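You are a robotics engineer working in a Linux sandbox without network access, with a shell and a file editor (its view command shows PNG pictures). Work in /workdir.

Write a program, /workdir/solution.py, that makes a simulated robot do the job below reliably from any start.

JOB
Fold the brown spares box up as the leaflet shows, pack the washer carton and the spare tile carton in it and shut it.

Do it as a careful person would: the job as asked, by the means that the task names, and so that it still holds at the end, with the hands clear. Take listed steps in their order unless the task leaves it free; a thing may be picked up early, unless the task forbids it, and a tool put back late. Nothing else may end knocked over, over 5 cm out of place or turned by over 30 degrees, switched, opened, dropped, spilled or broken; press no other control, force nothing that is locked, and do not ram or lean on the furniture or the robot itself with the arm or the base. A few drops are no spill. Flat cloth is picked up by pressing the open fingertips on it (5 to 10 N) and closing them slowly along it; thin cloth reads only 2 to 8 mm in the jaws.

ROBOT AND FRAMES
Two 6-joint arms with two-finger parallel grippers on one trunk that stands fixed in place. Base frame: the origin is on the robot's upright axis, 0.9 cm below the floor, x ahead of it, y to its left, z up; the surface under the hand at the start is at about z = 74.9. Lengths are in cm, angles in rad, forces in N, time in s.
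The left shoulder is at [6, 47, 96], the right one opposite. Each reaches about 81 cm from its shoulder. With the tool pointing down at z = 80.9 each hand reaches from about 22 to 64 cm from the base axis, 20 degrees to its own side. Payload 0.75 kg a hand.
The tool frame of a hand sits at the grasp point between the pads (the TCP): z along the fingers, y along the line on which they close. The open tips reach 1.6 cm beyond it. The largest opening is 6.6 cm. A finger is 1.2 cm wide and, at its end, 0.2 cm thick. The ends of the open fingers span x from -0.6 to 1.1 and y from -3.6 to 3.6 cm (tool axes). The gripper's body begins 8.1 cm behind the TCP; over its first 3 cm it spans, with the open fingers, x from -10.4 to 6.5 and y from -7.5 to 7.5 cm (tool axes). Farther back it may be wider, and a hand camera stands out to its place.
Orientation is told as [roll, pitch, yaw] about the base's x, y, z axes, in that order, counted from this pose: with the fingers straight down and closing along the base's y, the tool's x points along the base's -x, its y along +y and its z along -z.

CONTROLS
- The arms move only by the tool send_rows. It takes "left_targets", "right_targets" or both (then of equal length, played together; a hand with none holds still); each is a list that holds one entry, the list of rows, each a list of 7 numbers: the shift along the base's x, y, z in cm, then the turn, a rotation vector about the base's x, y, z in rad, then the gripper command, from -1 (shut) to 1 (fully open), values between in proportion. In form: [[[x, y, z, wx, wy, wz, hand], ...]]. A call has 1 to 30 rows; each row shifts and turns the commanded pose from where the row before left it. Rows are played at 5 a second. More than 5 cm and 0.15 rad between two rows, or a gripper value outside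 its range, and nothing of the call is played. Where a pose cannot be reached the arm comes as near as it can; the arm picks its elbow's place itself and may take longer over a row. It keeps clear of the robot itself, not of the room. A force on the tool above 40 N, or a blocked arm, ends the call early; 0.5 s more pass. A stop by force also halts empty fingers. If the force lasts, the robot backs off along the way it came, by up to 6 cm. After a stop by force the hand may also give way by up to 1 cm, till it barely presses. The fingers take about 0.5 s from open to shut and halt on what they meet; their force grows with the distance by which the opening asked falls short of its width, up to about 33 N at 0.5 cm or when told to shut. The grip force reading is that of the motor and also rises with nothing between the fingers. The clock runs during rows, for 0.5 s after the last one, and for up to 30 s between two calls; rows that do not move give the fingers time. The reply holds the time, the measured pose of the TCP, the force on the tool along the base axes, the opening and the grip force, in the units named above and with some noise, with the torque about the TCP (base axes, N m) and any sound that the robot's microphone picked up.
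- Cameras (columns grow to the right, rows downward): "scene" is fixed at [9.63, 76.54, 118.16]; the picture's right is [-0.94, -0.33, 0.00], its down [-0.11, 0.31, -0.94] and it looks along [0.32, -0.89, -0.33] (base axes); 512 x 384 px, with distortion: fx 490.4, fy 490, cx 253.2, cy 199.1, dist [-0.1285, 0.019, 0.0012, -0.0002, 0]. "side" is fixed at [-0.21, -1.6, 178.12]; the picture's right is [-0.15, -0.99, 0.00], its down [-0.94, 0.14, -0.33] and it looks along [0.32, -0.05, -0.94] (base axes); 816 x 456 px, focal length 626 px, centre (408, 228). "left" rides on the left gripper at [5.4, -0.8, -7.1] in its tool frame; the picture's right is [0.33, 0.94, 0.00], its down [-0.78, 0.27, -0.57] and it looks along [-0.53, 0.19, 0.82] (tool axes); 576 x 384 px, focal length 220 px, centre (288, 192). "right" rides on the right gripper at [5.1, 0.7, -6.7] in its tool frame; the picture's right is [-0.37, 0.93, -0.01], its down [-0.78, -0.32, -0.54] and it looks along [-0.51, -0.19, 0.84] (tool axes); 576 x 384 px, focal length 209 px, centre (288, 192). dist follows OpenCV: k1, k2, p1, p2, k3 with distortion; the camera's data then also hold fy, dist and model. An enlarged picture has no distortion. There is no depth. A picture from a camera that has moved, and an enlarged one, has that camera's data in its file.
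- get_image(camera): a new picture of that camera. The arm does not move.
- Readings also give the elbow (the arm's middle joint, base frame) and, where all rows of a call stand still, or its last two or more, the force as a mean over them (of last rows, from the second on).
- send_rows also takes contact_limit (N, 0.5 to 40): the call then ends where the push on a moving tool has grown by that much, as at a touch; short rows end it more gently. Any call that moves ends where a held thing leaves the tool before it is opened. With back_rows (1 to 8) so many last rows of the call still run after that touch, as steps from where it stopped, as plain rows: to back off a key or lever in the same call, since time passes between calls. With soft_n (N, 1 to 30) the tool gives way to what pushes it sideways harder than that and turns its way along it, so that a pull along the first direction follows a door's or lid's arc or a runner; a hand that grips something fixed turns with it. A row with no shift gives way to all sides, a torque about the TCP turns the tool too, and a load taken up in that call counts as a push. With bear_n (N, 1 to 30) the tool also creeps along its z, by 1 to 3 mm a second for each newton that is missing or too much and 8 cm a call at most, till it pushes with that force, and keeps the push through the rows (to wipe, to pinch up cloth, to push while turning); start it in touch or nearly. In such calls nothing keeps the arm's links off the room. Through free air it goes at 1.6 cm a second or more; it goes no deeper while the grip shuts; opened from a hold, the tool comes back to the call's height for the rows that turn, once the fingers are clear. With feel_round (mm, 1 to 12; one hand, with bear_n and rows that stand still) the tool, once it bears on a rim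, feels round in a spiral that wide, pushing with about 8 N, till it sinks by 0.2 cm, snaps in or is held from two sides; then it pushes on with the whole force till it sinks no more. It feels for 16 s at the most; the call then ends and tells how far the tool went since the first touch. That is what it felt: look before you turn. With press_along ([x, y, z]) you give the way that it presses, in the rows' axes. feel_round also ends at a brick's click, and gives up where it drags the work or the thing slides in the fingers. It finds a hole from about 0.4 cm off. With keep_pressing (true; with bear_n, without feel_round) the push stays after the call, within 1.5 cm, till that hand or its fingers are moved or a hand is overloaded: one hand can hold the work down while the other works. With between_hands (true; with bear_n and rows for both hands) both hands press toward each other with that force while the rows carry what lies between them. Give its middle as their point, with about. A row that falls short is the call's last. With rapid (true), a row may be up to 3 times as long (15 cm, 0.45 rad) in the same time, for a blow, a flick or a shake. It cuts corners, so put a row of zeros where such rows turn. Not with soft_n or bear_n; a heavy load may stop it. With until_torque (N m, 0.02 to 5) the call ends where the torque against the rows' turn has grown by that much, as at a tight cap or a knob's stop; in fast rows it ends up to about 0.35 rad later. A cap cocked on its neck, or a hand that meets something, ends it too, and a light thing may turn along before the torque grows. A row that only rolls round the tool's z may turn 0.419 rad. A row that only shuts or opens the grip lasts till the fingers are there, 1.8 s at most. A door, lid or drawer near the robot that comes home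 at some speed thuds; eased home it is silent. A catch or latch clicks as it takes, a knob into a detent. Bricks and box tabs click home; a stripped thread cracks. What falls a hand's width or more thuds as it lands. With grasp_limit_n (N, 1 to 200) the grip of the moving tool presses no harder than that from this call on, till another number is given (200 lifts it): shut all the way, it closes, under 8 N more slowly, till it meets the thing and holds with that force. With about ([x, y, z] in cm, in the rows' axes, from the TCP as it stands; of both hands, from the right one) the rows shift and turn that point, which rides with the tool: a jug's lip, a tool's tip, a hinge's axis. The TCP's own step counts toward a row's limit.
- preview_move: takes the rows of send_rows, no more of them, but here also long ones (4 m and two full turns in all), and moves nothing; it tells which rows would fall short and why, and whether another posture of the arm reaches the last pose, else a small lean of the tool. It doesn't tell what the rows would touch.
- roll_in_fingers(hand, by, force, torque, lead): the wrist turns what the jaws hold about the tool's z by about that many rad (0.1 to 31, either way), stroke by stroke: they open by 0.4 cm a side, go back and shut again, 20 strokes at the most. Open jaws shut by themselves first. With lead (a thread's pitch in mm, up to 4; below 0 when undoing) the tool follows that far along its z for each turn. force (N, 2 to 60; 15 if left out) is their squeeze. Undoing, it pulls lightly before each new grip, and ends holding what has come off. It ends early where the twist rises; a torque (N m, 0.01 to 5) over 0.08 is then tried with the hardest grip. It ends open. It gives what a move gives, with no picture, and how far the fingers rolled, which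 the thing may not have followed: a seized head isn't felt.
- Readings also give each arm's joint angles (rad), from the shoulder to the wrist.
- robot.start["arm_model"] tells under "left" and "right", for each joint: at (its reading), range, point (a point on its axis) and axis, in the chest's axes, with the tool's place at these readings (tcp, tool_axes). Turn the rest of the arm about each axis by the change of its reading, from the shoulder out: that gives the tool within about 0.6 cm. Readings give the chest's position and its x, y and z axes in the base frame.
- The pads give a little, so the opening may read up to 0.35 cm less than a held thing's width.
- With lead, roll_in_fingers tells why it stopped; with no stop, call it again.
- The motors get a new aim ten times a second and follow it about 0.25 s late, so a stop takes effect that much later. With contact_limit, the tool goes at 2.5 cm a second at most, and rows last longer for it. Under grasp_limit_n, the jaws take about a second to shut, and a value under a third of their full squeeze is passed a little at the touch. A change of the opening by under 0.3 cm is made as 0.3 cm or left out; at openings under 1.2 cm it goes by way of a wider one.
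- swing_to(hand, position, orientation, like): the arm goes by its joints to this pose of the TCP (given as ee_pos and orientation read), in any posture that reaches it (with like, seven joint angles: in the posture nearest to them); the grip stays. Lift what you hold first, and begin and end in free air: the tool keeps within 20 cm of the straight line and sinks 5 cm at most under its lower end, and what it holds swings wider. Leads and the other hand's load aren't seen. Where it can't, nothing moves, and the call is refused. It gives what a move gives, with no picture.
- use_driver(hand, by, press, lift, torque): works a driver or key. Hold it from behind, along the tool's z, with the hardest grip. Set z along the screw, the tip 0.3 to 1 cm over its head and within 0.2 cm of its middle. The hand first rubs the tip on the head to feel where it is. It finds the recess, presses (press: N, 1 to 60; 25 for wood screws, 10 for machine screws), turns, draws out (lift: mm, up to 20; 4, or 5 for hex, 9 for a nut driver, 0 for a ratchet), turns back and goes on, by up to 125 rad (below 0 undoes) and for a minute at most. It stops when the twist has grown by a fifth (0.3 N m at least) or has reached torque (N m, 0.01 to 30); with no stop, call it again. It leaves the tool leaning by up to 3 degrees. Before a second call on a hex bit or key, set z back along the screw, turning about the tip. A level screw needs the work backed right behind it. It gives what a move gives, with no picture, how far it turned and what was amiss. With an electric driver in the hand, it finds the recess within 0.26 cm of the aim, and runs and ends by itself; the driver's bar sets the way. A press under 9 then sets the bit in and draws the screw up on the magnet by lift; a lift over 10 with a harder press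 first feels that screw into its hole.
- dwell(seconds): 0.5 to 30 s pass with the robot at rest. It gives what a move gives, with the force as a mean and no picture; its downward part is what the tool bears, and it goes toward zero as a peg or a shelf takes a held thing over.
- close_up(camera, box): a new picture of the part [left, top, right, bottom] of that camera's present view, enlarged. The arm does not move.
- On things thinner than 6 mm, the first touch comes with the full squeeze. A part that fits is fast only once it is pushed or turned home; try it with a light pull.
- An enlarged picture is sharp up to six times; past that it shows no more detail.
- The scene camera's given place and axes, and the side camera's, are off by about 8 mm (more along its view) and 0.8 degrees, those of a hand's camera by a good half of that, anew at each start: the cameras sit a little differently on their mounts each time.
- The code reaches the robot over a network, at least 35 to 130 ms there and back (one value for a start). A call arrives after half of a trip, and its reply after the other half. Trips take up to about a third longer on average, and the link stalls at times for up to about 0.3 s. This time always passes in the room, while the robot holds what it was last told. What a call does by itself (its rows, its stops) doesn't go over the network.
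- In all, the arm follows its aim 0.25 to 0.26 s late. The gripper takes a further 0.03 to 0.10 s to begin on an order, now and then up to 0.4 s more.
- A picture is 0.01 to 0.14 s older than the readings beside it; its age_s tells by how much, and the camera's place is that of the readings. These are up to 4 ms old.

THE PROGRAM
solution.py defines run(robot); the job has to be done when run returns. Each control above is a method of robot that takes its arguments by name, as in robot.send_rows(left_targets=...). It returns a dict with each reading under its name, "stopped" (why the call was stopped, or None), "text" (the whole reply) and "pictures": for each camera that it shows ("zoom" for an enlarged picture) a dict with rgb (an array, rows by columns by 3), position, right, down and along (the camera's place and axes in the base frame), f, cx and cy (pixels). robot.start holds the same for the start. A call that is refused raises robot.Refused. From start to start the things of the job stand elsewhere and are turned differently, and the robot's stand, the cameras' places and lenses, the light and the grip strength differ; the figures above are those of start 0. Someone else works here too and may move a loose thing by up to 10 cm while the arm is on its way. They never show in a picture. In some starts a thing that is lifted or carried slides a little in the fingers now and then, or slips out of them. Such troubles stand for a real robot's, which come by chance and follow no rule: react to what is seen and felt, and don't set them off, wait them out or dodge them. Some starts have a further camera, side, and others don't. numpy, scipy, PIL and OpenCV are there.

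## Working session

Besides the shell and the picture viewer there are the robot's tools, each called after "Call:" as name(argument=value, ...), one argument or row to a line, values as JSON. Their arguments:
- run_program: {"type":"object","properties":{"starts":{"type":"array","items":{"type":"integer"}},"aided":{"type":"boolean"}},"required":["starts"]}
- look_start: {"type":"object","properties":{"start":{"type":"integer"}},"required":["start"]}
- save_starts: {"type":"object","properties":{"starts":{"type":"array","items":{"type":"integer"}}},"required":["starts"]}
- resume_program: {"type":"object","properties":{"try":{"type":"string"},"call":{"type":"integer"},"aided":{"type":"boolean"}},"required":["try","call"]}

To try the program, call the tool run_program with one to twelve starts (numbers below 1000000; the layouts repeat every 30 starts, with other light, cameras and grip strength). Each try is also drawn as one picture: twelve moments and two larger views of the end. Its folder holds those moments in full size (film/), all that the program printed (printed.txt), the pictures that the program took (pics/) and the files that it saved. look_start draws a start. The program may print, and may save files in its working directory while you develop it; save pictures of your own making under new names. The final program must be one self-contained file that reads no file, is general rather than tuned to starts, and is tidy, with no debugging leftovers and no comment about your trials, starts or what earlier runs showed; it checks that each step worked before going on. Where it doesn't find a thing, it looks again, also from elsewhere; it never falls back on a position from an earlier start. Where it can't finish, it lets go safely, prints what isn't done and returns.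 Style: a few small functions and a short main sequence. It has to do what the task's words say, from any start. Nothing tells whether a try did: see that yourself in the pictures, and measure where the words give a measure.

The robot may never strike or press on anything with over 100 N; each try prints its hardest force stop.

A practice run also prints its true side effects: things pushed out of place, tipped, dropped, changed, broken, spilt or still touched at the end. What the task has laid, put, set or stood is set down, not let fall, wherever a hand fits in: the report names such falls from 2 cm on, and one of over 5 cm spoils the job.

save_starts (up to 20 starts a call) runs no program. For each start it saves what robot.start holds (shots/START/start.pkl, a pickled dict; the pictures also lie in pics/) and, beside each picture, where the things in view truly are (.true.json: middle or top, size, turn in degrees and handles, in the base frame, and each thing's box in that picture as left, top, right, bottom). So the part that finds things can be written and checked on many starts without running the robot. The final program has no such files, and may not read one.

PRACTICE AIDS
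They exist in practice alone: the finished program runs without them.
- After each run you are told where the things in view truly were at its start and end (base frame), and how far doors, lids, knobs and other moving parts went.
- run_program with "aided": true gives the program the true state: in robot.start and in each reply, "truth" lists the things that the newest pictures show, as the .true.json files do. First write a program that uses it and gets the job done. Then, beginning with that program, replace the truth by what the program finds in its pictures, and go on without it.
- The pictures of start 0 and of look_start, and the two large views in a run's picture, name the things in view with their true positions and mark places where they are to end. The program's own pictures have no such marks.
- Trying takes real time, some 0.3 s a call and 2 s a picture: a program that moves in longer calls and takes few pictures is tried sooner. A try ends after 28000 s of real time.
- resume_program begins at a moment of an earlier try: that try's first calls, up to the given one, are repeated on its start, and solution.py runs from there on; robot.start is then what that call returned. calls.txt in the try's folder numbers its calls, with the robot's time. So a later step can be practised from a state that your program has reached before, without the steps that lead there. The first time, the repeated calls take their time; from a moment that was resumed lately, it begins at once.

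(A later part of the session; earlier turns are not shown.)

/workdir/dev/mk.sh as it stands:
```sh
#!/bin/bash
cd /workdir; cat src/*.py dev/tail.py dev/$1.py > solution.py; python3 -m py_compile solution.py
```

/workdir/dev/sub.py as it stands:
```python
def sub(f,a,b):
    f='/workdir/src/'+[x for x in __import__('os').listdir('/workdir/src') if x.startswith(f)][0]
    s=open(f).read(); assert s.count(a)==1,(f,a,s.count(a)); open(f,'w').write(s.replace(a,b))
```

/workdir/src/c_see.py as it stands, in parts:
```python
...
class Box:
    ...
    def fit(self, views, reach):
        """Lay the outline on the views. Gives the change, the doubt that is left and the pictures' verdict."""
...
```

```bash
cd /workdir && sed -n 1,60p src/a_base.py; sed -n '1,/^class Worker/p' src/c_see.py; sed -n '/^def get_bearings/,$p' src/c_see.py
```

```text
"""Fold the spares box as its leaflet shows, pack the two cartons in it and shut it.

Lengths are in cm, forces in N, joint angles in rad and all other angles in degrees.
The box frame lies on the bench under the middle of the box's floor: X points to its
right side, Y to its lid and Z up. A fold angle is 0 when flat and 90 when shut.
"""
from collections import namedtuple
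from contextlib import suppress
from copy import copy
from itertools import chain, cycle, product

import cv2
import numpy as np
from numpy.linalg import inv, norm
from scipy.linalg import block_diag
from scipy.spatial import ConvexHull
from scipy.spatial.transform import Rotation

X, Y, Z = np.eye(3)
ZERO = np.zeros(3)


class Failed(Exception):
    """A step did not come out as it should."""


def tries(count, trouble):
    """Count the attempts at a step, and give up when they run out."""
    yield from range(count)
    raise Failed(trouble)


# ---------------------------------------------------------------- geometry

def frame(axes=np.eye(3), origin=ZERO):
    pose = np.eye(4)
    pose[:3, :3], pose[:3, 3] = axes, origin
    return pose


def shift(x=0, y=0, z=0):
    return frame(origin=(x, y, z))


def twist(six):
    """The pose given by a shift and a rotation vector."""
    return frame(cv2.Rodrigues(np.array(six[3:], float))[0], six[:3])


def turn(axis, angle, about=ZERO):
    axes = cv2.Rodrigues(axis * np.radians(angle))[0]
    return frame(axes, about - axes @ about)


def apply(pose, points):
    return np.asarray(points, float) @ pose[:3, :3].T + pose[:3, 3]


def difference(a, b):
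    """The shift and the rotation vector that lead from pose b to pose a."""


# ---------------------------------------------------------------- seeing

BENCH_HEIGHT = 74.2
WORKPLACE = shift(35.5, 1) @ turn(Z, 180)
TRUNK = 16
TUCKED = 72
BENT = 0.55
CELL = 0.3
MAP = np.dstack(np.meshgrid(np.arange(8, 82, CELL), np.arange(-62, 48, CELL), 0, indexing="ij"))
FINGER = np.array([(x, y, z) for xs, ys, z in (((-0.4, 0.9), (-0.1, 0.3), 1.75), ((-1, 3.2), (0, 3.2), -6.9))
                   for x in xs for y in ys])
CARTON = np.array([(3.65, 2.25, 0), (-3.65, 2.25, 0), (-3.65, -2.25, 0), (3.65, -2.25, 0)])
VIEW_NOISE = np.repeat([0.04, 0.002], 3)

# distance, tilt, its direction and the hand's roll
LEANING_STANCES = [(12, 30, 70, 140), (14, 30, -80, 90), (9, 0, 0, 60), (16, 22, 0, 10), (12, 20, 180, -30),
                   (10, 32, 90, -70), (12, 30, -70, -140)]

Fit = namedtuple("Fit", "change doubt good bad strain")


def ramp(values, low, high):
    return np.clip((values - low) / (high - low), 0, 1)


class View:
    """A picture from a hand's camera, with layers that run from -1 (no) to 1 (yes) and are 0 on the fingers."""

    def __init__(self, arm, picture):
        self.arm, self.joints = arm, arm.joints
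        self.focus, self.centre = picture["f"], np.array([picture["cx"], picture["cy"]]) - 0.5
        self.rgb = cv2.GaussianBlur(picture["rgb"].astype(np.float32), (0, 0), 0.8)
        self.shown = np.ones(self.rgb.shape[:2], np.float32)
        for side in (1, -1):
            finger = apply(inv(arm.mount), (FINGER + arm.opening / 2 * Y) * [1, side, 1])
            cv2.fillConvexPoly(self.shown, cv2.convexHull(np.int32(self.pixels(finger))), 0)
        colour = np.log(self.rgb + 4)
        if arm.bench_colour is None:
            lit = colour[self.rgb[..., 1] * self.shown > 40]
            redness = lit[:, 0] - lit[:, 1]
            arm.bench_colour = np.median(lit[abs(redness - np.percentile(redness, 12)) < 0.08], axis=0)
        self.colour = colour - arm.bench_colour
        red, green, blue = cv2.split(self.colour)
        bench, card, lit = ramp(red - green, 0.16, 0.08), ramp(red - green, 0.2, 0.27), ramp(green, -1.4, -1.1)
        white = ramp(blue, 0.25, 0.4) * ramp(red - green, 0.03, 0.08) * ramp(blue - red, -0.36, -0.28)
        self.card = (card - bench) * (1 - white) * lit * self.shown
        self.white = (2 * white - 1) * self.shown
        vivid = ramp(green - 0.7 * red - 0.3 * blue, 0.06, 0.13) * bench * lit
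        self.green = (2 * cv2.morphologyEx(vivid, cv2.MORPH_CLOSE, np.ones((9, 9))) - 1) * self.shown

    def camera(self):
        return self.arm.pose(self.joints) @ self.arm.mount

    def pixels(self, points):
        return points[..., :2] / np.maximum(points[..., 2:], 0.1) * self.focus + self.centre

    def rays(self, pixels):
        return np.c_[(pixels - self.centre) / self.focus, np.ones(len(pixels))]


def sample(image, pixels):
    return cv2.remap(image, np.float32(pixels), None, cv2.INTER_LINEAR)


class Outline:
    """The points of the box's edges that a view should show against the bench."""

    def __init__(self, view, seen, folds):
        self.view, self.seen, self.poses = view, seen, folded(folds)
        names = np.concatenate([[name] * len(panel.edges) for name, panel in PANELS.items()])
        edges = np.concatenate([PANELS[name].edges @ pose[:3, :3].T + [pose[:3, 3], ZERO, ZERO]
                                for name, pose in self.poses.items()])
        eye = inv(seen)[:3, 3]
        for step in (0.002, 0.2):
            free = cast(eye, edges[:, 0] + step * edges[:, 2] - eye, self.poses)[0] == 0
            names, edges = names[free], edges[free]
        self.names, self.points = names, edges[:, 0]
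        self.at = view.pixels(apply(seen, self.points))
        across = unit(self.drift(edges[:, 1])) @ [[0, -1], [1, 0]]
        self.across = across * np.sign((self.drift(edges[:, 2]) * across).sum(1))[:, None]

    def drift(self, direction):
        """The pixels by which the points move for each cm in a direction."""
        return (self.view.pixels(apply(self.seen, self.points + 0.01 * direction)) - self.at) / 0.01

    def slopes(self):
        """How the points move outward with the box's pose and with each fold."""
        by_shift = np.transpose([(self.drift(axis) * self.across).sum(1) for axis in (X, Y, Z)])
        by_fold = []
        for crease, panel in PANELS.items():
            pose, moved = self.poses[crease], np.isin(self.names, [name for name in PANELS if hangs_on(name, crease)])
            swing = np.cross(pose[:3, :3] @ panel.axis, self.points - apply(pose, panel.hinge))
            by_fold.append(np.radians((swing * by_shift).sum(1)) * moved)
        return np.c_[by_shift, np.cross(self.points, by_shift)], np.transpose(by_fold)

    def profile(self, image, steps):
        return sample(image, self.at[:, None] + self.across[:, None] * np.array(steps)[:, None])

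    def error(self, reach):
        """How many pixels outside each point card gives way to bench, and whether it does."""
        steps = np.arange(-reach - 3, reach + 3.1, 0.5)
        card, fall = self.profile(self.view.card, steps), -np.diff(self.profile(self.view.rgb, steps) @ [1, -0.7, 0])
        windows = np.lib.stride_tricks.sliding_window_view(fall, 12, axis=1)
        strength = windows[..., 4:8].sum(2) * (card[:, :-12] > 0.5) * (card[:, 12:] < -0.5)
        best = strength.argmax(1)
        weight = np.maximum(windows[np.arange(len(best)), best], 0) ** 2 + 1e-9
        return steps[best] + 0.25 + 0.5 * weight @ np.arange(12) / weight.sum(1), strength.max(1) > 4

    def verdict(self):
        """How many points the picture bears out, and how many it belies."""
        inside, outside = self.profile(self.view.card, [-3, 3]).T
        even = np.ptp(self.profile(self.view.colour[..., 0], [-3, 0, 3]), axis=1) < 0.2
        return np.array([((inside > 0.5) & (outside < -0.5)).sum(), ((inside < -0.5) | (outside > 0.5) & even).sum()])


def unevenness(faces, values):
    count = np.bincount(faces)
    mean = np.bincount(faces, values) / (count + 1e-9)
    return count @ np.log((np.bincount(faces, (values - mean[faces]) ** 2) + 0.1) / (count + 1) + 0.003)


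class Box:
    """What is believed about the box and the arms' calibration, with its covariance.

    The unknowns are small changes: to the box's pose, to each fold, and for each
    arm to its base, its joint readings and its camera's mount.
    """

    def __init__(self, arms):
        self.pose, self.folds = shift(z=BENCH_HEIGHT), dict.fromkeys(PANELS, 0.0)
        first = 6 + len(PANELS)
        self.parts = {arm: slice(first + 18 * i, first + 18 * i + 18) for i, arm in enumerate(arms)}
        arm = np.repeat([0.3, 0.002, 0.01, 0.04, 0.4, 0.8, 0.01], [3, 3, 3, 3, 2, 1, 3])
        self.doubt = np.diag(np.r_[0, 0, 1, 0, 0, 0, np.zeros(len(PANELS)), arm, arm] ** 2)

    def unsure(self, index, spread):
        self.doubt[index], self.doubt[:, index] = 0, 0
        self.doubt[index, index] = np.square(spread)

    def expect(self, name, angle, spread=15):
        self.folds[name] = angle
        self.unsure(6 + list(PANELS).index(name), spread)

    def doubtful(self):
        return [name for name, variance in zip(PANELS, np.diag(self.doubt)[6:]) if variance > 40]

    def seen(self, view, change):
        """The box's pose in the axes of a view's camera."""
        arm = view.arm
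        base, offset, mount = change[self.parts[arm]].reshape(3, 6)
        camera = arm.base @ twist(base) @ arm.chain(view.joints + arm.offset + offset)[0] @ arm.mount @ twist(mount)
        return inv(camera) @ self.pose @ twist(change[:6])

    def slopes(self, view, change):
        """How the box seems to move, in its own axes, with each unknown."""
        back = inv(self.seen(view, change))
        return np.transpose([difference(back @ self.seen(view, change + step), np.eye(4)) * 1e4
                             for step in 1e-4 * np.eye(len(change))])

    def bent(self, change):
        return {name: angle + more for (name, angle), more in zip(self.folds.items(), change[6:])}

    def fit(self, views, reach):
        """Lay the outline on the views. Gives the change, the doubt that is left and the pictures' verdict."""
        count = len(self.doubt)
        prior = block_diag(self.doubt, *[np.diag(VIEW_NOISE ** 2)] * len(views))
        change = np.zeros(len(prior))
        slopes = [self.slopes(view, change[:count]) for view in views]
        for reach in np.geomspace(reach, 1.5, 9):
            rows, errors, verdict = [], [], 0
            for i, view in enumerate(views):
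                own = slice(count + 6 * i, count + 6 * i + 6)
                outline = Outline(view, self.seen(view, change) @ twist(change[own]), self.bent(change))
                error, sure = outline.error(reach)
                by_pose, by_fold = outline.slopes()
                row = np.zeros((len(error), len(change)))
                row[:, :count], row[:, own], row[:, 6:6 + len(PANELS)] = by_pose @ slopes[i], by_pose, by_fold
                weight = sure / np.hypot(1, 3 * error / reach) / (0.7 + reach / 4)
                rows.append(row * weight[:, None])
                errors.append((error + row @ change) * weight)
                verdict += outline.verdict()
            rows, errors = np.vstack(rows), np.concatenate(errors)
            doubt = np.linalg.solve(np.eye(len(prior)) + prior @ rows.T @ rows, prior)
            change = doubt @ rows.T @ errors
        strain = (rows @ change) @ (errors - rows @ change)
        return Fit(change[:count], doubt[:count, :count], *verdict, strain / len(views))

    def adopt(self, fit):
        self.pose, self.folds, self.doubt = self.pose @ twist(fit.change[:6]), self.bent(fit.change), fit.doubt
        for arm, part in self.parts.items():
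            base, offset, mount = fit.change[part].reshape(3, 6)
            arm.base, arm.offset, arm.mount = arm.base @ twist(base), arm.offset + offset, arm.mount @ twist(mount)

    def scan(self, views, name, angles):
        """Set a fold to the angle at which each face of the box covers an evenly coloured part of the views."""
        trials = [{other: pose for other, pose in folded({**self.folds, name: angle}).items() if hangs_on(other, name)}
                  for angle in angles]
        swept = np.vstack([apply(pose, PANELS[other].corners) for poses in trials for other, pose in poses.items()])
        costs = np.zeros(len(angles))
        for view in views:
            camera, region = inv(self.pose) @ view.camera(), np.zeros_like(view.shown)
            cv2.fillConvexPoly(region, cv2.convexHull(np.int32(view.pixels(apply(inv(camera), swept)))), 1)
            rows, columns = 2 * np.argwhere((cv2.blur(region, (9, 9)) * view.shown)[::2, ::2]).T
            eye, rays = camera[:3, 3], view.rays(np.c_[columns, rows]) @ camera[:3, :3].T
            shade, card = view.colour[rows, columns, 0], view.card[rows, columns]
            behind, far = cast(eye, rays, {other: pose for other, pose in folded(self.folds).items() if other not in trials[0]})
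            for i, poses in enumerate(trials):
                faces, depth = cast(eye, rays, poses)
                faces = np.where(depth < far, faces, behind)
                costs[i] += unevenness(faces, shade) + unevenness(faces, card / 8) + 2 * (1 - card) @ (faces > 0)
        if np.ptp(costs) > 100:
            self.expect(name, angles[costs.argmin()], 2)

    def shape(self):
        return [apply(pose, PANELS[name].corners) for name, pose in folded(self.folds).items()]

    def merit(self, views, folds):
        """How well the views bear the box out with some folds changed."""
        trial = copy(self)
        trial.folds = {**self.folds, **folds}
        fit = trial.fit(views, 24)
        return fit.good - fit.bad

    def study(self, views, pose, reach=24):
        """Bring the belief in line with the views, from a guess at the pose, if they bear it out."""
        self.unsure([0, 1, 5], [2, 2, 0.1])
        before, self.pose = (self.pose, dict(self.folds), self.doubt.copy()), pose
        if "front wall" in self.doubtful() and self.merit(views, LOCKED) > self.merit(views, {}):
            for name, angle in LOCKED.items():
                self.expect(name, angle, 1)
        for name in self.doubtful() * 2:
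            self.pose = self.pose @ twist(self.fit(views, reach).change[:6] * [1, 1, 0, 0, 0, 1])
            self.scan(views, name, np.arange(0, 118, 3))
            self.scan(views, name, self.folds[name] + np.linspace(-2, 2, 9))
        fit = self.fit(views, reach)
        if sound(fit):
            self.adopt(fit)
        else:
            self.pose, self.folds, self.doubt = before
        return sound(fit)

    def moved(self, views):
        """The pose near the believed one at which the views best show the edges that are not in doubt."""
        poses = np.array([self.pose @ shift(x, y) @ turn(Z, yaw)
                          for x, y, yaw in product(range(-12, 13), range(-12, 13), range(-36, 37, 6))])
        scores, loose = 0, [name for name, crease in product(PANELS, self.doubtful()) if hangs_on(name, crease)]
        for view in views:
            seen, card = inv(view.camera()) @ poses, cv2.GaussianBlur(view.card, (0, 0), 3)
            outline = Outline(view, inv(view.camera()) @ self.pose, self.folds)
            at = view.pixels(outline.points @ seen[:, :3, :3].transpose(0, 2, 1) + seen[:, None, :3, 3])
            inside, outside = (sample(card, at + step * outline.across) for step in (-5, 5))
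            scores += np.minimum(inside, -outside) @ ~np.isin(outline.names, loose)
        return poses[scores.argmax()]

    def follow(self, views):
        """See the box where it is believed to be, or else near there."""
        return self.study(views, self.pose) or self.study(views, self.moved(views), 12)

    def find(self, views):
        """Search the whole bench for the blank, either way round."""
        last, fits = self.pose, []
        matches = match(mosaic(views, "card", last[2, 3]), self.shape(), 2.5)
        for _ in range(2):
            self.pose = shift(z=last[2, 3]) @ matches[0][1]
            self.unsure([0, 1, 5], [2, 2, 0.1])
            fits.append((self.pose, self.fit(views, 36)))
            matches = [(score, pose) for score, pose in matches if pose[:3, 0] @ self.pose[:3, 0] < 0]
        self.pose = last
        return self.study(views, max(fits, key=lambda entry: entry[1].good - entry[1].bad)[0], 36)


def mosaic(views, layer, height):
    """A map of the bench from above: the mean of a layer over the views that show each place."""
    total, count = 0, 1e-3
    for view in views:
        pixels = view.pixels(apply(inv(view.camera()), MAP + height * Z))
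        total, count = total + sample(getattr(view, layer), pixels), count + sample(view.shown, pixels)
    return total / count


def cell(points):
    """The column and row of the map for points on the bench."""
    return (points[..., 1::-1] - MAP[0, 0, 1::-1]) / CELL


def footprint(shape, size):
    mask = np.zeros((2 * size + 1, 2 * size + 1), np.float32)
    for corners in shape:
        cv2.fillPoly(mask, [np.int32(np.round(corners[:, 1::-1] / CELL)) + size], 1)
    return mask


def match(evidence, shape, rim):
    """(score, pose) for each turn of a shape, the best first, where the map shows it and not its rim."""
    matches, size = [], int((norm(np.vstack(shape), axis=1).max() + rim) / CELL) + 1
    disc = cv2.getStructuringElement(cv2.MORPH_ELLIPSE, (2 * int(rim / CELL) + 1,) * 2)
    evidence = cv2.GaussianBlur(evidence, (0, 0), 1.3)
    for yaw in range(0, 360, 4):
        inside = footprint([apply(turn(Z, yaw), corners) for corners in shape], size)
        around = cv2.dilate(inside, disc) - inside
        scores = cv2.filter2D(evidence, -1, inside - around, borderType=cv2.BORDER_CONSTANT) / (inside + around).sum()
        matches.append((scores.max(), shift(*MAP.reshape(-1, 3)[scores.argmax()]) @ turn(Z, yaw)))
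    return sorted(matches, key=lambda entry: -entry[0])


def sound(fit):
    return fit.good > max(25, 3 * fit.bad) and fit.strain < 40


class Worker(Rig):
def get_bearings(rig):
    rig.retire(*rig.arms)
    rig.find_box()
    rig.calibrate(rig.right)
    rig.calibrate(rig.left, rig.survey(rig.left))
```

```bash
cd /workdir && cat src/d_cartons.py src/e_sides.py
```

```text
# ---------------------------------------------------------------- cartons

CARTONS = {"washer carton": "green", "spare tile carton": "white"}


def apart(a, b):
    return norm(a[:2, 3] - b[:2, 3])


def spot_carton(rig, views, name):
    """Where the views show a carton, or None. Much larger patches of its colour, like the leaflet, do not count."""
    evidence, brush = mosaic(views, CARTONS[name], rig.box.pose[2, 3] + 2), np.ones((3, 3))
    _, patches, sizes, _ = cv2.connectedComponentsWithStats(cv2.erode(np.uint8(evidence > 0.2), brush))
    large = (sizes[:, 2:4].max(1) * CELL > 12)[patches] & (patches > 0)
    evidence[(cv2.dilate(np.uint8(large), brush) > 0) | (abs(MAP - [38, 10, 0]) > [26, 34, 1]).any(2)] = 0
    score, pose = match(evidence, [CARTON], 1.5)[0]
    return pose if score > 0.53 else None


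def find_cartons(rig):
    """Where the cartons lie, in the bench's frame."""
    places = dict.fromkeys(CARTONS)
    for arm in (rig.left, rig.right, rig.left):
        views = rig.survey(arm)
        places = {name: spot_carton(rig, views, name) if place is None else place for name, place in places.items()}
        if all(place is not None for place in places.values()):
            return places
    raise Failed("a carton is not to be seen")


def carton_grip(rig, name, places):
    """(cost, arm, tool pose in the carton's frame) of the most upright grip that keeps off the other carton."""
    place, other, grips = places[name], next(places[other] for other in places if other != name), []
    for arm, along, across, off in product(rig.arms, (0, 15, -15, 30, -30), (0, 12, -12), (0, 1.5, -1.5)):
        grip = shift(off, 0, 0.6 + abs(along) / 100 + abs(across) / 35) @ turn(Y, along) @ turn(X, across) @ tool(ZERO, -Z, Y)
        room = min((abs(apply(inv(other) @ place @ grip, tip(y))) - CARTON[0])[:2].max() for y in (3.4, -3.4))
        grips.append((abs(along) + 3 * abs(across) + 8 * abs(off) + 70 * (arm is rig.right) + 80 * max(0, 1.2 - room), arm, grip))
    for cost, arm, grip in sorted(grips, key=lambda entry: entry[0]):
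        flip = rig.either_way(arm, [place @ grip, shift(z=3) @ place @ grip, place @ grip @ shift(z=-8)])
        if flip is not None:
            return cost, arm, grip @ flip
    raise Failed("a carton is out of reach")


def pick(rig, names, places):
    """Lift the handiest of some cartons. Gives the arm, the grip and where the carton lay, or None if it is not held."""
    (_, arm, grip), name = min(((carton_grip(rig, name, places), name) for name in names), key=lambda entry: entry[0][0])
    place = places[name]
    rig.retire(rig.other(arm))
    rig.swing(arm, place @ grip @ shift(z=-8), OPEN)
    seen = spot_carton(rig, [rig.view(arm)], name)
    if seen is None or apart(seen, place) > 2 or abs(seen[:3, 0] @ place[:3, 0]) < 0.95:
        return None
    place = seen if seen[:3, 0] @ place[:3, 0] > 0 else seen @ turn(Z, 180)
    rig.move({arm: [shift(z=3) @ place @ grip, place @ grip]}, 1)
    rig.jaws(arm, 0, 6)
    rig.move({arm: shift(z=2.8) @ place @ grip}, 1)
    if arm.opening > 1:
        return arm, grip, place
    rig.let_go(arm, OPEN)
    return None


def set_aside(rig, arm, grip, place):
    """Put the held carton down: the left hand to the left of the workplace, the right one within the left's reach."""
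    card, green = (cv2.blur(mosaic(rig.surveys[rig.left], layer, rig.box.pose[2, 3]), (5, 5)) for layer in ("card", "green"))
    free = (card < -0.5) & (green < 0) | (norm(MAP - place[:3, 3], axis=2) < 5) | (card > 0.6) & (arm is rig.right)
    room = cv2.distanceTransform(np.uint8(free), cv2.DIST_L2, 5) * CELL
    wish = [35, 28, 0] if arm is rig.left else [34, 0, 0]
    cost = norm(MAP - wish, axis=2) + 10 * np.maximum(0, 5.5 - room) + 30 * np.maximum(0, wish[1] - 4 - MAP[..., 1])
    spot = MAP.reshape(-1, 3)[cost.argmin()]
    goal = shift(*spot) @ turn(Z, heading(place[:, 0]) + heading(spot - arm.points[0]) - heading(place[:3, 3] - arm.points[0]))
    rig.move({arm: shift(z=2.8) @ goal @ grip}, 2)
    if arm.opening > 1:
        rig.move({arm: goal @ grip}, 0.7)
    rig.let_go(arm, OPEN)


def clear_workplace(rig):
    for _ in tries(10, "the cartons could not be set aside"):
        places = find_cartons(rig)
        in_way = [name for name, place in places.items() if place[1, 3] < 22 or place[0, 3] > 48]
        if not in_way:
            return
        held = pick(rig, in_way, places)
        if held:
            set_aside(rig, *held)


# ---------------------------------------------------------------- the sides

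HANDY = 56    # the fold from which a side fits between the open fingers


def crease(name):
    """A frame on the bench under the middle of a crease, with X toward the flat panel."""
    panel = PANELS[name]
    return shift(*panel.corners[[0, -1], :2].mean(0)) @ turn(Z, heading(panel.axis) + 90)


def straddle(x, tilt, gap, z=CARD):
    """The tool across a crease, with its inner fingertip at x and its wrist leaning inward."""
    return tool([x - 0.2, 0, z], lean(tilt, 180), X, -gap / 2 - 0.2)


def take_up(rig, arm, name, poses):
    """Set the frame to a place on a crease where the arm reaches the poses, and give the hand's turn for them."""
    for bend, along in product((0.8, 0.55, 0.3), (0, 2, -2, 4, -4)):
        rig.frame = rig.box.pose @ crease(name) @ shift(y=along)
        flip = rig.either_way(arm, poses + [shift(z=6) @ poses[0]], bend)
        if flip is not None:
            return flip
    raise Failed(f"the {name} is out of reach")


def prise(rig, arm, name, slant):
    """Start a side that lies nearly flat: pin the floor with one finger, bite the edge with the other and tip the hand."""
    angle = rig.box.folds[name]
    flat, edge = angle < 5, (4.5 - 0.15j) * polar(angle)
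    x, top = edge.real + (0.4 if flat else 0.7) - OPEN, 30 if flat else 36
    flip = take_up(rig, arm, name, [straddle(x, 0, OPEN), straddle(x, top, OPEN)])
    rig.box.expect(name, angle + 15)
    start = straddle(x, -slant if flat else -1, OPEN) @ flip
    rig.swing(arm, shift(z=6) @ start, OPEN)
    rig.move({arm: shift(z=0.6 + edge.imag) @ start})
    rig.move({arm: start}, 0.3)
    rig.bear(arm, [Way(start)] * 4, 27)
    rig.jaws(arm, 4.8, 10 if flat else 5)
    if arm.opening > 5.3:
        inner = apply(flip, tip(-arm.opening / 2 - 0.15))
        pivot = apply(rig.now(arm), inner)
        start = shift(*pivot - apply(start, inner)) @ start
        rig.bear(arm, [Way(turn(-Y, tilt, pivot) @ start) for tilt in range(3, top + 1, 3)], 24)
        rig.wait(6)
    rig.move({arm: Way(rig.told(arm).pose, -8 * Z, arm.opening + 0.4)})
    rig.move({arm: shift(z=0.4) @ rig.told(arm).pose})
    rig.move({arm: Way(shift(z=6) @ rig.told(arm).pose, gap=OPEN)})


def pinch_fold(rig, arm, name, length, top, lean_most):
    """Fold a started panel over to top degrees, one finger pinning the card while the other sweeps it in."""
    x = max(((length - 0.15j) * polar(rig.box.folds[name])).real + 0.55 - OPEN, -length - 0.8)
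    flip = take_up(rig, arm, name, [straddle(x, 0, OPEN), straddle(x, lean_most, OPEN)])

    def hand(tilt, gap, squeeze=0):
        return Way(straddle(x, tilt, gap + squeeze) @ flip, gap=gap)

    start = hand(0, OPEN)
    rig.box.expect(name, 75)
    rig.swing(arm, shift(z=6) @ start.pose, OPEN)
    rig.move({arm: shift(z=0.6) @ start.pose}, pause=0)
    rig.move({arm: start}, 0.4)
    rig.bear(arm, [start] * 3, 23)
    for count in range(1, lean_most // 3 + 3):
        tilt = min(3 * count, lean_most)
        upright = 0.15 - x * polar(tilt).real
        rig.bear(arm, [hand(tilt, max(arm.opening - 0.55, upright - 0.2), 0.3)], 23, 0.25, grasp_limit_n=5 + count / 3)
    spans = (-x * polar(tilt).imag - 0.15j) * polar(np.arange(90 + tilt, top, 5)) - x - 0.15j
    over = [hand(np.angle(span, deg=True), abs(span)) for span in spans if arm.opening < upright + 0.8]
    rig.bear(arm, over, 23, 0.25, grasp_limit_n=20)
    rig.wait(6)
    end = hand(0.8 * tilt, min(OPEN, max(2.5 - x, arm.opening + 1)))
    rig.bear(arm, over[::-2] + [end], 20, 0.7, grasp_limit_n=200)
    rig.move({arm: [end, Way(shift(z=6) @ start.pose, gap=OPEN)]}, 0.7)


def raise_side(rig, arm, name, enough):
    slants, top = cycle((2.2, 1.4, 3, 0.6, 3.8)), 148
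    for _ in tries(16, f"the {name} does not stay up"):
        rig.look(arm)
        angle = rig.box.folds[name]
        if angle > enough or angle > 68 and top > 165:
            return
        if angle < 25:
            prise(rig, arm, name, next(slants))
        else:
            pinch_fold(rig, arm, name, 4.5, top, 36)
            top += 6 * (angle > 55)


def obstacles(rig):
    """A map of what is neither bare bench nor the box, fading out beside it."""
    views = rig.survey(rig.left) + rig.survey(rig.right)
    for view, corners in product(views, rig.box.shape()):
        outline = [np.int32(view.pixels(apply(inv(view.camera()) @ rig.box.pose, corners)))]
        view.card = cv2.polylines(cv2.fillPoly(view.card, outline, -1), outline, True, -1, 7) * view.shown
    blocked = ramp(mosaic(views, "card", rig.box.pose[2, 3]), -0.6, -0.1) * np.where(MAP[..., 0] > 29, 1, 0.02)
    return cv2.GaussianBlur(blocked, (0, 0), 1.5 / CELL) + np.maximum(0, TRUNK - MAP[..., 0])


def route(rig):
    """Poses that lead the blank to the workplace by a short way that keeps its rim off other things."""
    ends = np.array([[*pose[:2, 3], heading(pose[:, 0])] for pose in (rig.box.pose, WORKPLACE)])
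    ends[1, 2] = ends[0, 2] + wrap(ends[1, 2] - ends[0, 2])
    path, scale = np.linspace(*ends, 25), np.array([4, 4, 14])
    if norm((ends[1] - ends[0]) / scale) > 1.5:
        blocked, random = obstacles(rig), np.random.default_rng(0)
        rims = cv2.findContours(np.uint8(footprint(rig.box.shape(), 100)), cv2.RETR_EXTERNAL, cv2.CHAIN_APPROX_NONE)[0]
        rim = (np.vstack(rims)[::5, 0] - 100) * CELL @ [1j, 1]
        waves = np.sin(np.outer(np.linspace(0, np.pi, 25), [1, 2, 3, 4])) / [1, 2, 3, 4]
        for spread in np.geomspace(1, 0.05, 16):
            paths = path + waves @ random.normal(0, spread, (300, 4, 3)) * scale
            paths[0] = path
            swept = paths[..., :2] @ [[1], [1j]] + polar(paths[..., 2:]) * rim
            met = sample(blocked, cell(np.stack([swept.real, swept.imag], -1)).reshape(300, -1, 2)).reshape(swept.shape)
            cost = (met * abs(np.gradient(swept, axis=1))).sum((1, 2)) + 2 * (np.diff(paths / scale, axis=1) ** 2).sum((1, 2))
            path = paths[np.argmin(cost + np.maximum(0, 33 - paths[..., 0]).sum(1))]
    return [shift(x, y) @ turn(Z, yaw) for x, y, yaw in path]


def follows(rig, arm, poses):
    """How many of the poses an arm can go through in one sweep."""
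    q = arm.posture(rig.frame @ poses[0])
    for count, pose in enumerate(poses):
        if not rig.reaches(arm, pose):
            return count
        q, reached = arm.solve(rig.frame @ pose, q)
        if not reached:
            return count
    return len(poses)


def side_grip(rig, path):
    """(poses followed, arm, side, tool pose) of the best hold for a path. A side that is up, or easily raised, counts more."""
    rig.frame, holds = rig.bench(), []
    for arm, name, jaws in product(rig.arms[::-1], ("right side", "left side"), (X, -X)):
        grip = crease(name) @ tool(1.5 * Z, -Z, jaws)
        count = follows(rig, arm, [pose @ grip for pose in path])
        easy = any(all(rig.reaches(arm, path[0] @ crease(name) @ shift(y=along) @ straddle(-2.4, tilt, OPEN), 0.8)
                       for tilt in (0, 36)) for along in (4, -4))
        holds.append((count * (4 if rig.box.folds[name] > HANDY else 1 + easy), count, arm, name, grip))
    return max(holds, key=lambda hold: hold[0])[1:]


def slide(rig):
    """Take the box by a side, which is raised for that if need be, and slide it to the workplace."""
    for _ in tries(8, "the box could not be brought between the hands"):
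        if apart(rig.box.pose, WORKPLACE) < 1.3 and rig.box.pose[:3, 0] @ WORKPLACE[:3, 0] > np.cos(0.07):
            return
        path = route(rig)
        count, arm, name, grip = side_grip(rig, path)
        if count < 2:
            raise Failed("the box is out of reach")
        if rig.box.folds[name] <= HANDY:
            raise_side(rig, arm, name, HANDY + 2)
            continue
        rig.retire(rig.other(arm))
        rig.swing(arm, shift(z=6) @ path[0] @ grip, OPEN)
        rig.move({arm: path[0] @ grip})
        rig.grasp(arm, name, 15)
        rig.move({arm: [shift(z=0.3) @ pose @ grip for pose in path[:count]] + [path[count - 1] @ grip]}, 0.8)
        rig.let_go(arm, 5.5)
        rig.box.pose = rig.bench() @ path[count - 1]
        rig.box.expect(name, rig.box.folds[name], 7)
        rig.look(arm)


def fold_sides(rig):
    slide(rig)
    rig.calibrate(rig.left)
    for arm in rig.arms:
        if rig.box.folds[arm.name + " side"] < 74:
            raise_side(rig, arm, arm.name + " side", 78)
```

```bash
cd /workdir && cat src/g_lid.py
```

```text
# ---------------------------------------------------------------- the back wall, the wings and the flap

WINGS = {"right wing": 9.7, "left wing": -9.7}
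FRONT_GRIP = tool([0, -6.3, 1.3], -Z, -Y)


def tipped(angle):
    return shift(z=angle / 50) @ turn(X, angle, -6.8 * Y)


def tip_box(rig, angle):
    """The left hand takes the box by its front wall, moves it clear for the lid's work and tips it."""
    rig.frame = rig.box.pose
    rig.swing(rig.left, shift(z=6) @ FRONT_GRIP, 4)
    rig.move({rig.left: FRONT_GRIP})
    rig.grasp(rig.left, "front wall")
    rig.frame = rig.box.pose = rig.bench() @ shift(y=3) @ WORKPLACE
    rig.move({rig.left: [shift(z=0.2) @ FRONT_GRIP, tipped(angle / 2) @ FRONT_GRIP, tipped(angle) @ FRONT_GRIP]})


def lid_grip(y, back, name="lid", angle=0):
    """The right hand astride the lid, a wing or the flap from the far end, with the back wall at an angle."""
    return folded({"back wall": back, name: angle})[name] @ tool([WINGS.get(name, 0), y, CARD / 2], -Y, Z)


def raise_back(rig):
    """Fold the back wall up by the lid, and let it sink to where it stands by itself."""
    left, right = rig.arms
    back = rig.box.folds["back wall"]
    tilt = max(0, 26 - back)
    rig.retire(right)
    tip_box(rig, tilt)
    box = rig.now(left) @ inv(FRONT_GRIP)
    rig.swing(right, box @ lid_grip(30, back - 3), OPEN)
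    rig.move({right: box @ lid_grip(20.5, back - 3)})
    rig.grasp(right, "lid")
    rig.box.expect("back wall", 40)
    shares = np.linspace(0.1, 1, 10)
    tilts = tilt * np.maximum(0, 1 - 2 * shares)
    rig.move({left: [Way(tipped(tilt - 3 * share) @ FRONT_GRIP, -8 * Z * (tilt == 0)) for tilt, share in zip(tilts, shares)],
              right: [tipped(tilt) @ lid_grip(20.5, back + share * (88 - back)) for tilt, share in zip(tilts, shares)]})
    rig.move({right: [lid_grip(20.5, angle) for angle in (72, 56, 42)]})


def start_wing(rig, name):
    right = rig.right
    rig.jaws(right, OPEN)
    rig.move({right: lid_grip(19.3, 42, name)}, 2)
    rig.grasp(right, name)
    rig.move({right: [lid_grip(19.3, 42, name, angle) for angle in (20, 40, 60, 80, 80, 80, 40)]})
    rig.box.expect(name, 37, 2)
    rig.jaws(right, 5.5)
    rig.move({right: [lid_grip(19.3, 42, name, 10), lid_grip(20, 42)]}, 2)


def fold_flap(rig):
    """Bend the flap square while the lid goes down to the bench, so that the hand stays upright."""
    right = rig.right
    rig.jaws(right, 1.5)
    rig.move({right: lid_grip(24.7, 42)})
    rig.grasp(right, "flap")
    rig.move({right: [Way(lid_grip(24.7, 50 - angle / 2, "flap", angle), 2 * Y) for angle in range(20, 101, 20)]}, 0.7)
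    rig.wait(6)
    rig.box.expect("flap", 56, 3)
    rig.box.expect("back wall", 7, 4)
    rig.let_go(right, 5)


def fold_lid(rig):
    if rig.box.folds["flap"] < 20:
        raise_back(rig)
        for name in WINGS:
            if rig.box.folds[name] < 20:
                start_wing(rig, name)
        fold_flap(rig)
        rig.let_go(rig.left, 3)
        rig.look(rig.right, 11 * Y)
    for name in WINGS:
        for attempt in tries(5, f"the {name} does not stay in"):
            if rig.box.folds[name] > 90 - attempt / 2:
                break
            pinch_fold(rig, rig.right, name, 3.65, 164 + 3 * attempt, 36)
            rig.box.expect("back wall", 5, 4)
            rig.look(rig.right, 11 * Y)


# ---------------------------------------------------------------- packing

def stow(rig, arm, grip, place, side):
    """Carry the held carton over the front wall and set it down in one half of the box."""
    box = inv(rig.frame) @ rig.box.pose
    paths = [[shift(z=2.8) @ place @ grip] + [box @ shift(3.1 * side, y, z) @ turn(Z, yaw) @ grip
                                               for y, z in ((-13, 6), (0.4, 6), (0.4, 2), (0.4, CARD))] for yaw in (90, -90)]
    path = min(paths, key=lambda path: norm(difference(path[0], path[1])[3:]) - 4 * follows(rig, arm, path))
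    if apart(place, box @ shift(y=-22)) > 8:
        rig.move({arm: shift(z=6) @ place @ grip})
    rig.move({arm: path[1:-1]}, 2)
    if arm.opening > 1:
        rig.move({arm: path[-1]}, 0.6)
    rig.let_go(arm, arm.opening + 0.8)


def pack(rig):
    for _ in tries(8, "the cartons could not be packed"):
        places = find_cartons(rig)
        if not rig.box.follow(rig.surveys[rig.left]):
            rig.find_box()
        corners = {name: apply(inv(rig.box.pose) @ place, CARTON)[:, :2] for name, place in places.items()}
        packed = {name: xy[:, 0].mean() for name, xy in corners.items() if (abs(xy - [0, 0.5]) < [7, 5.7]).all()}
        if len(packed) == len(CARTONS):
            return
        in_middle = [name for name, x in packed.items() if abs(x) < 1.8]
        held = pick(rig, in_middle or CARTONS.keys() - packed, places)
        if held:
            stow(rig, *held, 1 if sum(packed.values()) < 0 else -1)


# ---------------------------------------------------------------- shutting

def back_hand(y, z, tilt, gap=0, force=(0, 0)):
    """The right hand on the box's middle line, leaning to the back, told by its upper fingertip."""
    return Way(tool([0, y, z], lean(tilt, 90), -Y, gap / 2 + 0.1), np.array([0, *force]), gap)


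def cradle(slope, force):
    """One finger keeps the back wall upright while the other holds the lid down at a slope."""
    top = 6.65 + 4.8j - 5.3 / polar(slope) + 0.15 * polar(slope).imag
    span = top - (6.8 + 3.2j)
    return back_hand(top.real, top.imag, 180 - np.angle(span, deg=True), abs(span) - 0.1, force)


def flap_finger(slope, angle, force=(0, 0), off=0):
    """The left hand's upper finger on the outside of the flap."""
    _, y, z = apply(folded({"back wall": 90, "lid": 90 - slope, "flap": angle})["flap"], [0, 26.4, -off])
    return front_hand(y - 0.1, z - 0.17, 58, 2.75, force)


def peek(rig):
    """Look at the box from the front while the right hand keeps its hold, and give the lid's slope."""
    for back in tries(3, "the box is not to be seen from the front"):
        rig.swing(rig.left, shift(5) @ front_hand(-13 - 2 * back, 10 + 2 * back, 50).pose, OPEN)
        if rig.box.follow([rig.view(rig.left)]):
            rig.frame = rig.box.pose
            return 180 - rig.box.folds["back wall"] - rig.box.folds["lid"]


def come_near(rig, way):
    """Bring the right hand behind a way, unless it is near it already."""
    if norm(difference(rig.now(rig.right), way.pose)) > 10:
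        rig.swing(rig.right, way.pose @ shift(z=-7), way.gap)


def lift_lid(rig):
    """Tip the box, so that the right hand gets under the lid."""
    left, right = rig.arms
    rig.retire(right)
    tip_box(rig, 14)
    rig.box.expect("back wall", 40)
    rig.swing(right, back_hand(28, 11, 42).pose, 0)
    rig.move({right: [back_hand(25, 6, 42), back_hand(19.5, 4.8, 42)]})
    rig.move({left: FRONT_GRIP, right: back_hand(15.5, 4.8, 48)}, 0.5)
    rig.let_go(left, 3)


def lower_lid(rig):
    """The left hand holds the front wall's top corner between its fingertips while the right one brings the lid over and its wings in."""
    left, right = rig.arms
    ways = [back_hand(9, 8.3, 52, 3, (-1, 0.3)), back_hand(4.9, 8.25, 52, 6.5, (-1.8, -0.9)),
            cradle(43, (-3, -1)), cradle(28, (-2, -2)), cradle(28, (0, -3))]
    holds = [front_hand(-5.6, 4.8, 58, 2, (push, -12)) for push in (1, 2, 3, 2, 0)]
    come_near(rig, ways[0])
    peek(rig)
    rig.swing(left, front_hand(-8, 5.8, 58).pose, 2)
    rig.move({left: [front_hand(-5.6, 5.3, 58, 2), holds[-1]._replace(force=ZERO), holds[-1]]}, 0.4)
    rig.move({left: holds, right: ways}, 0.6)
    rig.box.expect("back wall", 90.5, 0.5)
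    rig.box.expect("lid", 58)
    rig.box.expect("flap", 56, 5)
    rig.move({left: [shift(0, y, z) @ rig.now(left) for y, z in ((0, 0), (-1, 1.5), (-7, 2.5))]}, 0.7)
    if peek(rig) > 38:
        raise Failed("the lid has not come down")


def tuck_flap(rig):
    """Push the flap in over the front wall, the lower finger meeting the wall as a gauge, and lower the lid."""
    left, right = rig.arms
    told = 20
    for _ in range(4):
        rig.move({right: cradle(told, (0, -1.5))}, 0.3)
        rig.box.expect("lid", 68)
        slope = peek(rig)
        if abs(slope - 21.5) < 1.3:
            break
        told += np.clip(21.5 - slope, -4, 4)
    angle, held = rig.box.folds["flap"], rig.told(right)
    rig.swing(left, flap_finger(slope, angle, off=1.5).pose, 2.75)
    rig.move({left: flap_finger(slope, angle)}, 0.5)
    for angle, push in ((70, 1), (86, 2), (94, 2.5), (102, 3)):
        rig.move({left: flap_finger(slope, angle, (push, -0.7)), right: held._replace(force=held.force - push * Y)}, 0.3)
    rig.move({left: front_hand(-5.35, 5.85, 58, 2.75, (6, 0)), right: held._replace(force=held.force - 6 * Y)}, 0.3)
    for z, slope in ((5.45, 16), (5.15, 13), (4.85, 10)):
        rig.move({left: front_hand(-5.35, z, 58, 2.75, (5, -1)), right: cradle(slope, (-5, -2))}, 0.3)
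    rig.move({left: front_hand(-5.35, 5.05, 58, 2.75), right: cradle(8, (0, -2))}, 0.3)
    rig.move({left: front_hand(-7.5, 6.6, 58, 2.75)})
    rig.box.expect("back wall", 88.5, 1)
    rig.box.expect("lid", 83, 2)
    rig.box.expect("flap", 90)
    peek(rig)


def press_lid(rig, slope):
    way = cradle(slope, (0, -6))
    come_near(rig, way)
    rig.move({rig.right: way}, 0.3, pause=3)
    rig.let_go(rig.right, way.gap)
    rig.box.expect("back wall", 87.5, 1)
    rig.box.expect("lid", 92)


def shut(rig):
    if rig.box.folds["back wall"] + rig.box.folds["lid"] < 105:
        lift_lid(rig)
    if rig.box.folds["back wall"] + rig.box.folds["lid"] < 168:
        lower_lid(rig)
        for _ in tries(4, "the flap does not go in"):
            tuck_flap(rig)
            if rig.box.folds["flap"] > TUCKED:
                break
    for attempt in tries(3, "the lid does not stay shut"):
        press_lid(rig, -3 * attempt)
        if peek(rig) < 2.5:
            break
    rig.retire(*rig.arms)
```

```bash
cd /workdir && python - <<'E'
import glob
exec(open('dev/sub.py').read())
sub('g','"""The left hand holds the front wall\'s top corner between its fingertips while the right one brings the lid over and its wings in."""','"""The left hand holds the front wall\'s top edge while the right one brings the lid over and its wings in."""')
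sub('c','def fit(self, views, reach):','def fit(self, views, widest):')
sub('c','for reach in np.geomspace(reach, 1.5, 9):','for reach in np.geomspace(widest, 1.5, 9):')
for i,f in enumerate(sorted(glob.glob('src/*.py'))):
    s=open(f).read().strip('\n')+'\n'
    open(f,'w').write(('\n\n' if i else '')+s)
E
cat src/*.py > /tmp/final.py; python -m pyflakes /tmp/final.py 2>&1 | head; awk 'length>130' /tmp/final.py | wc -l; dev/mk.sh g1; python -c "import solution"
```

```text
python3.13: No module named pyflakes
1
```

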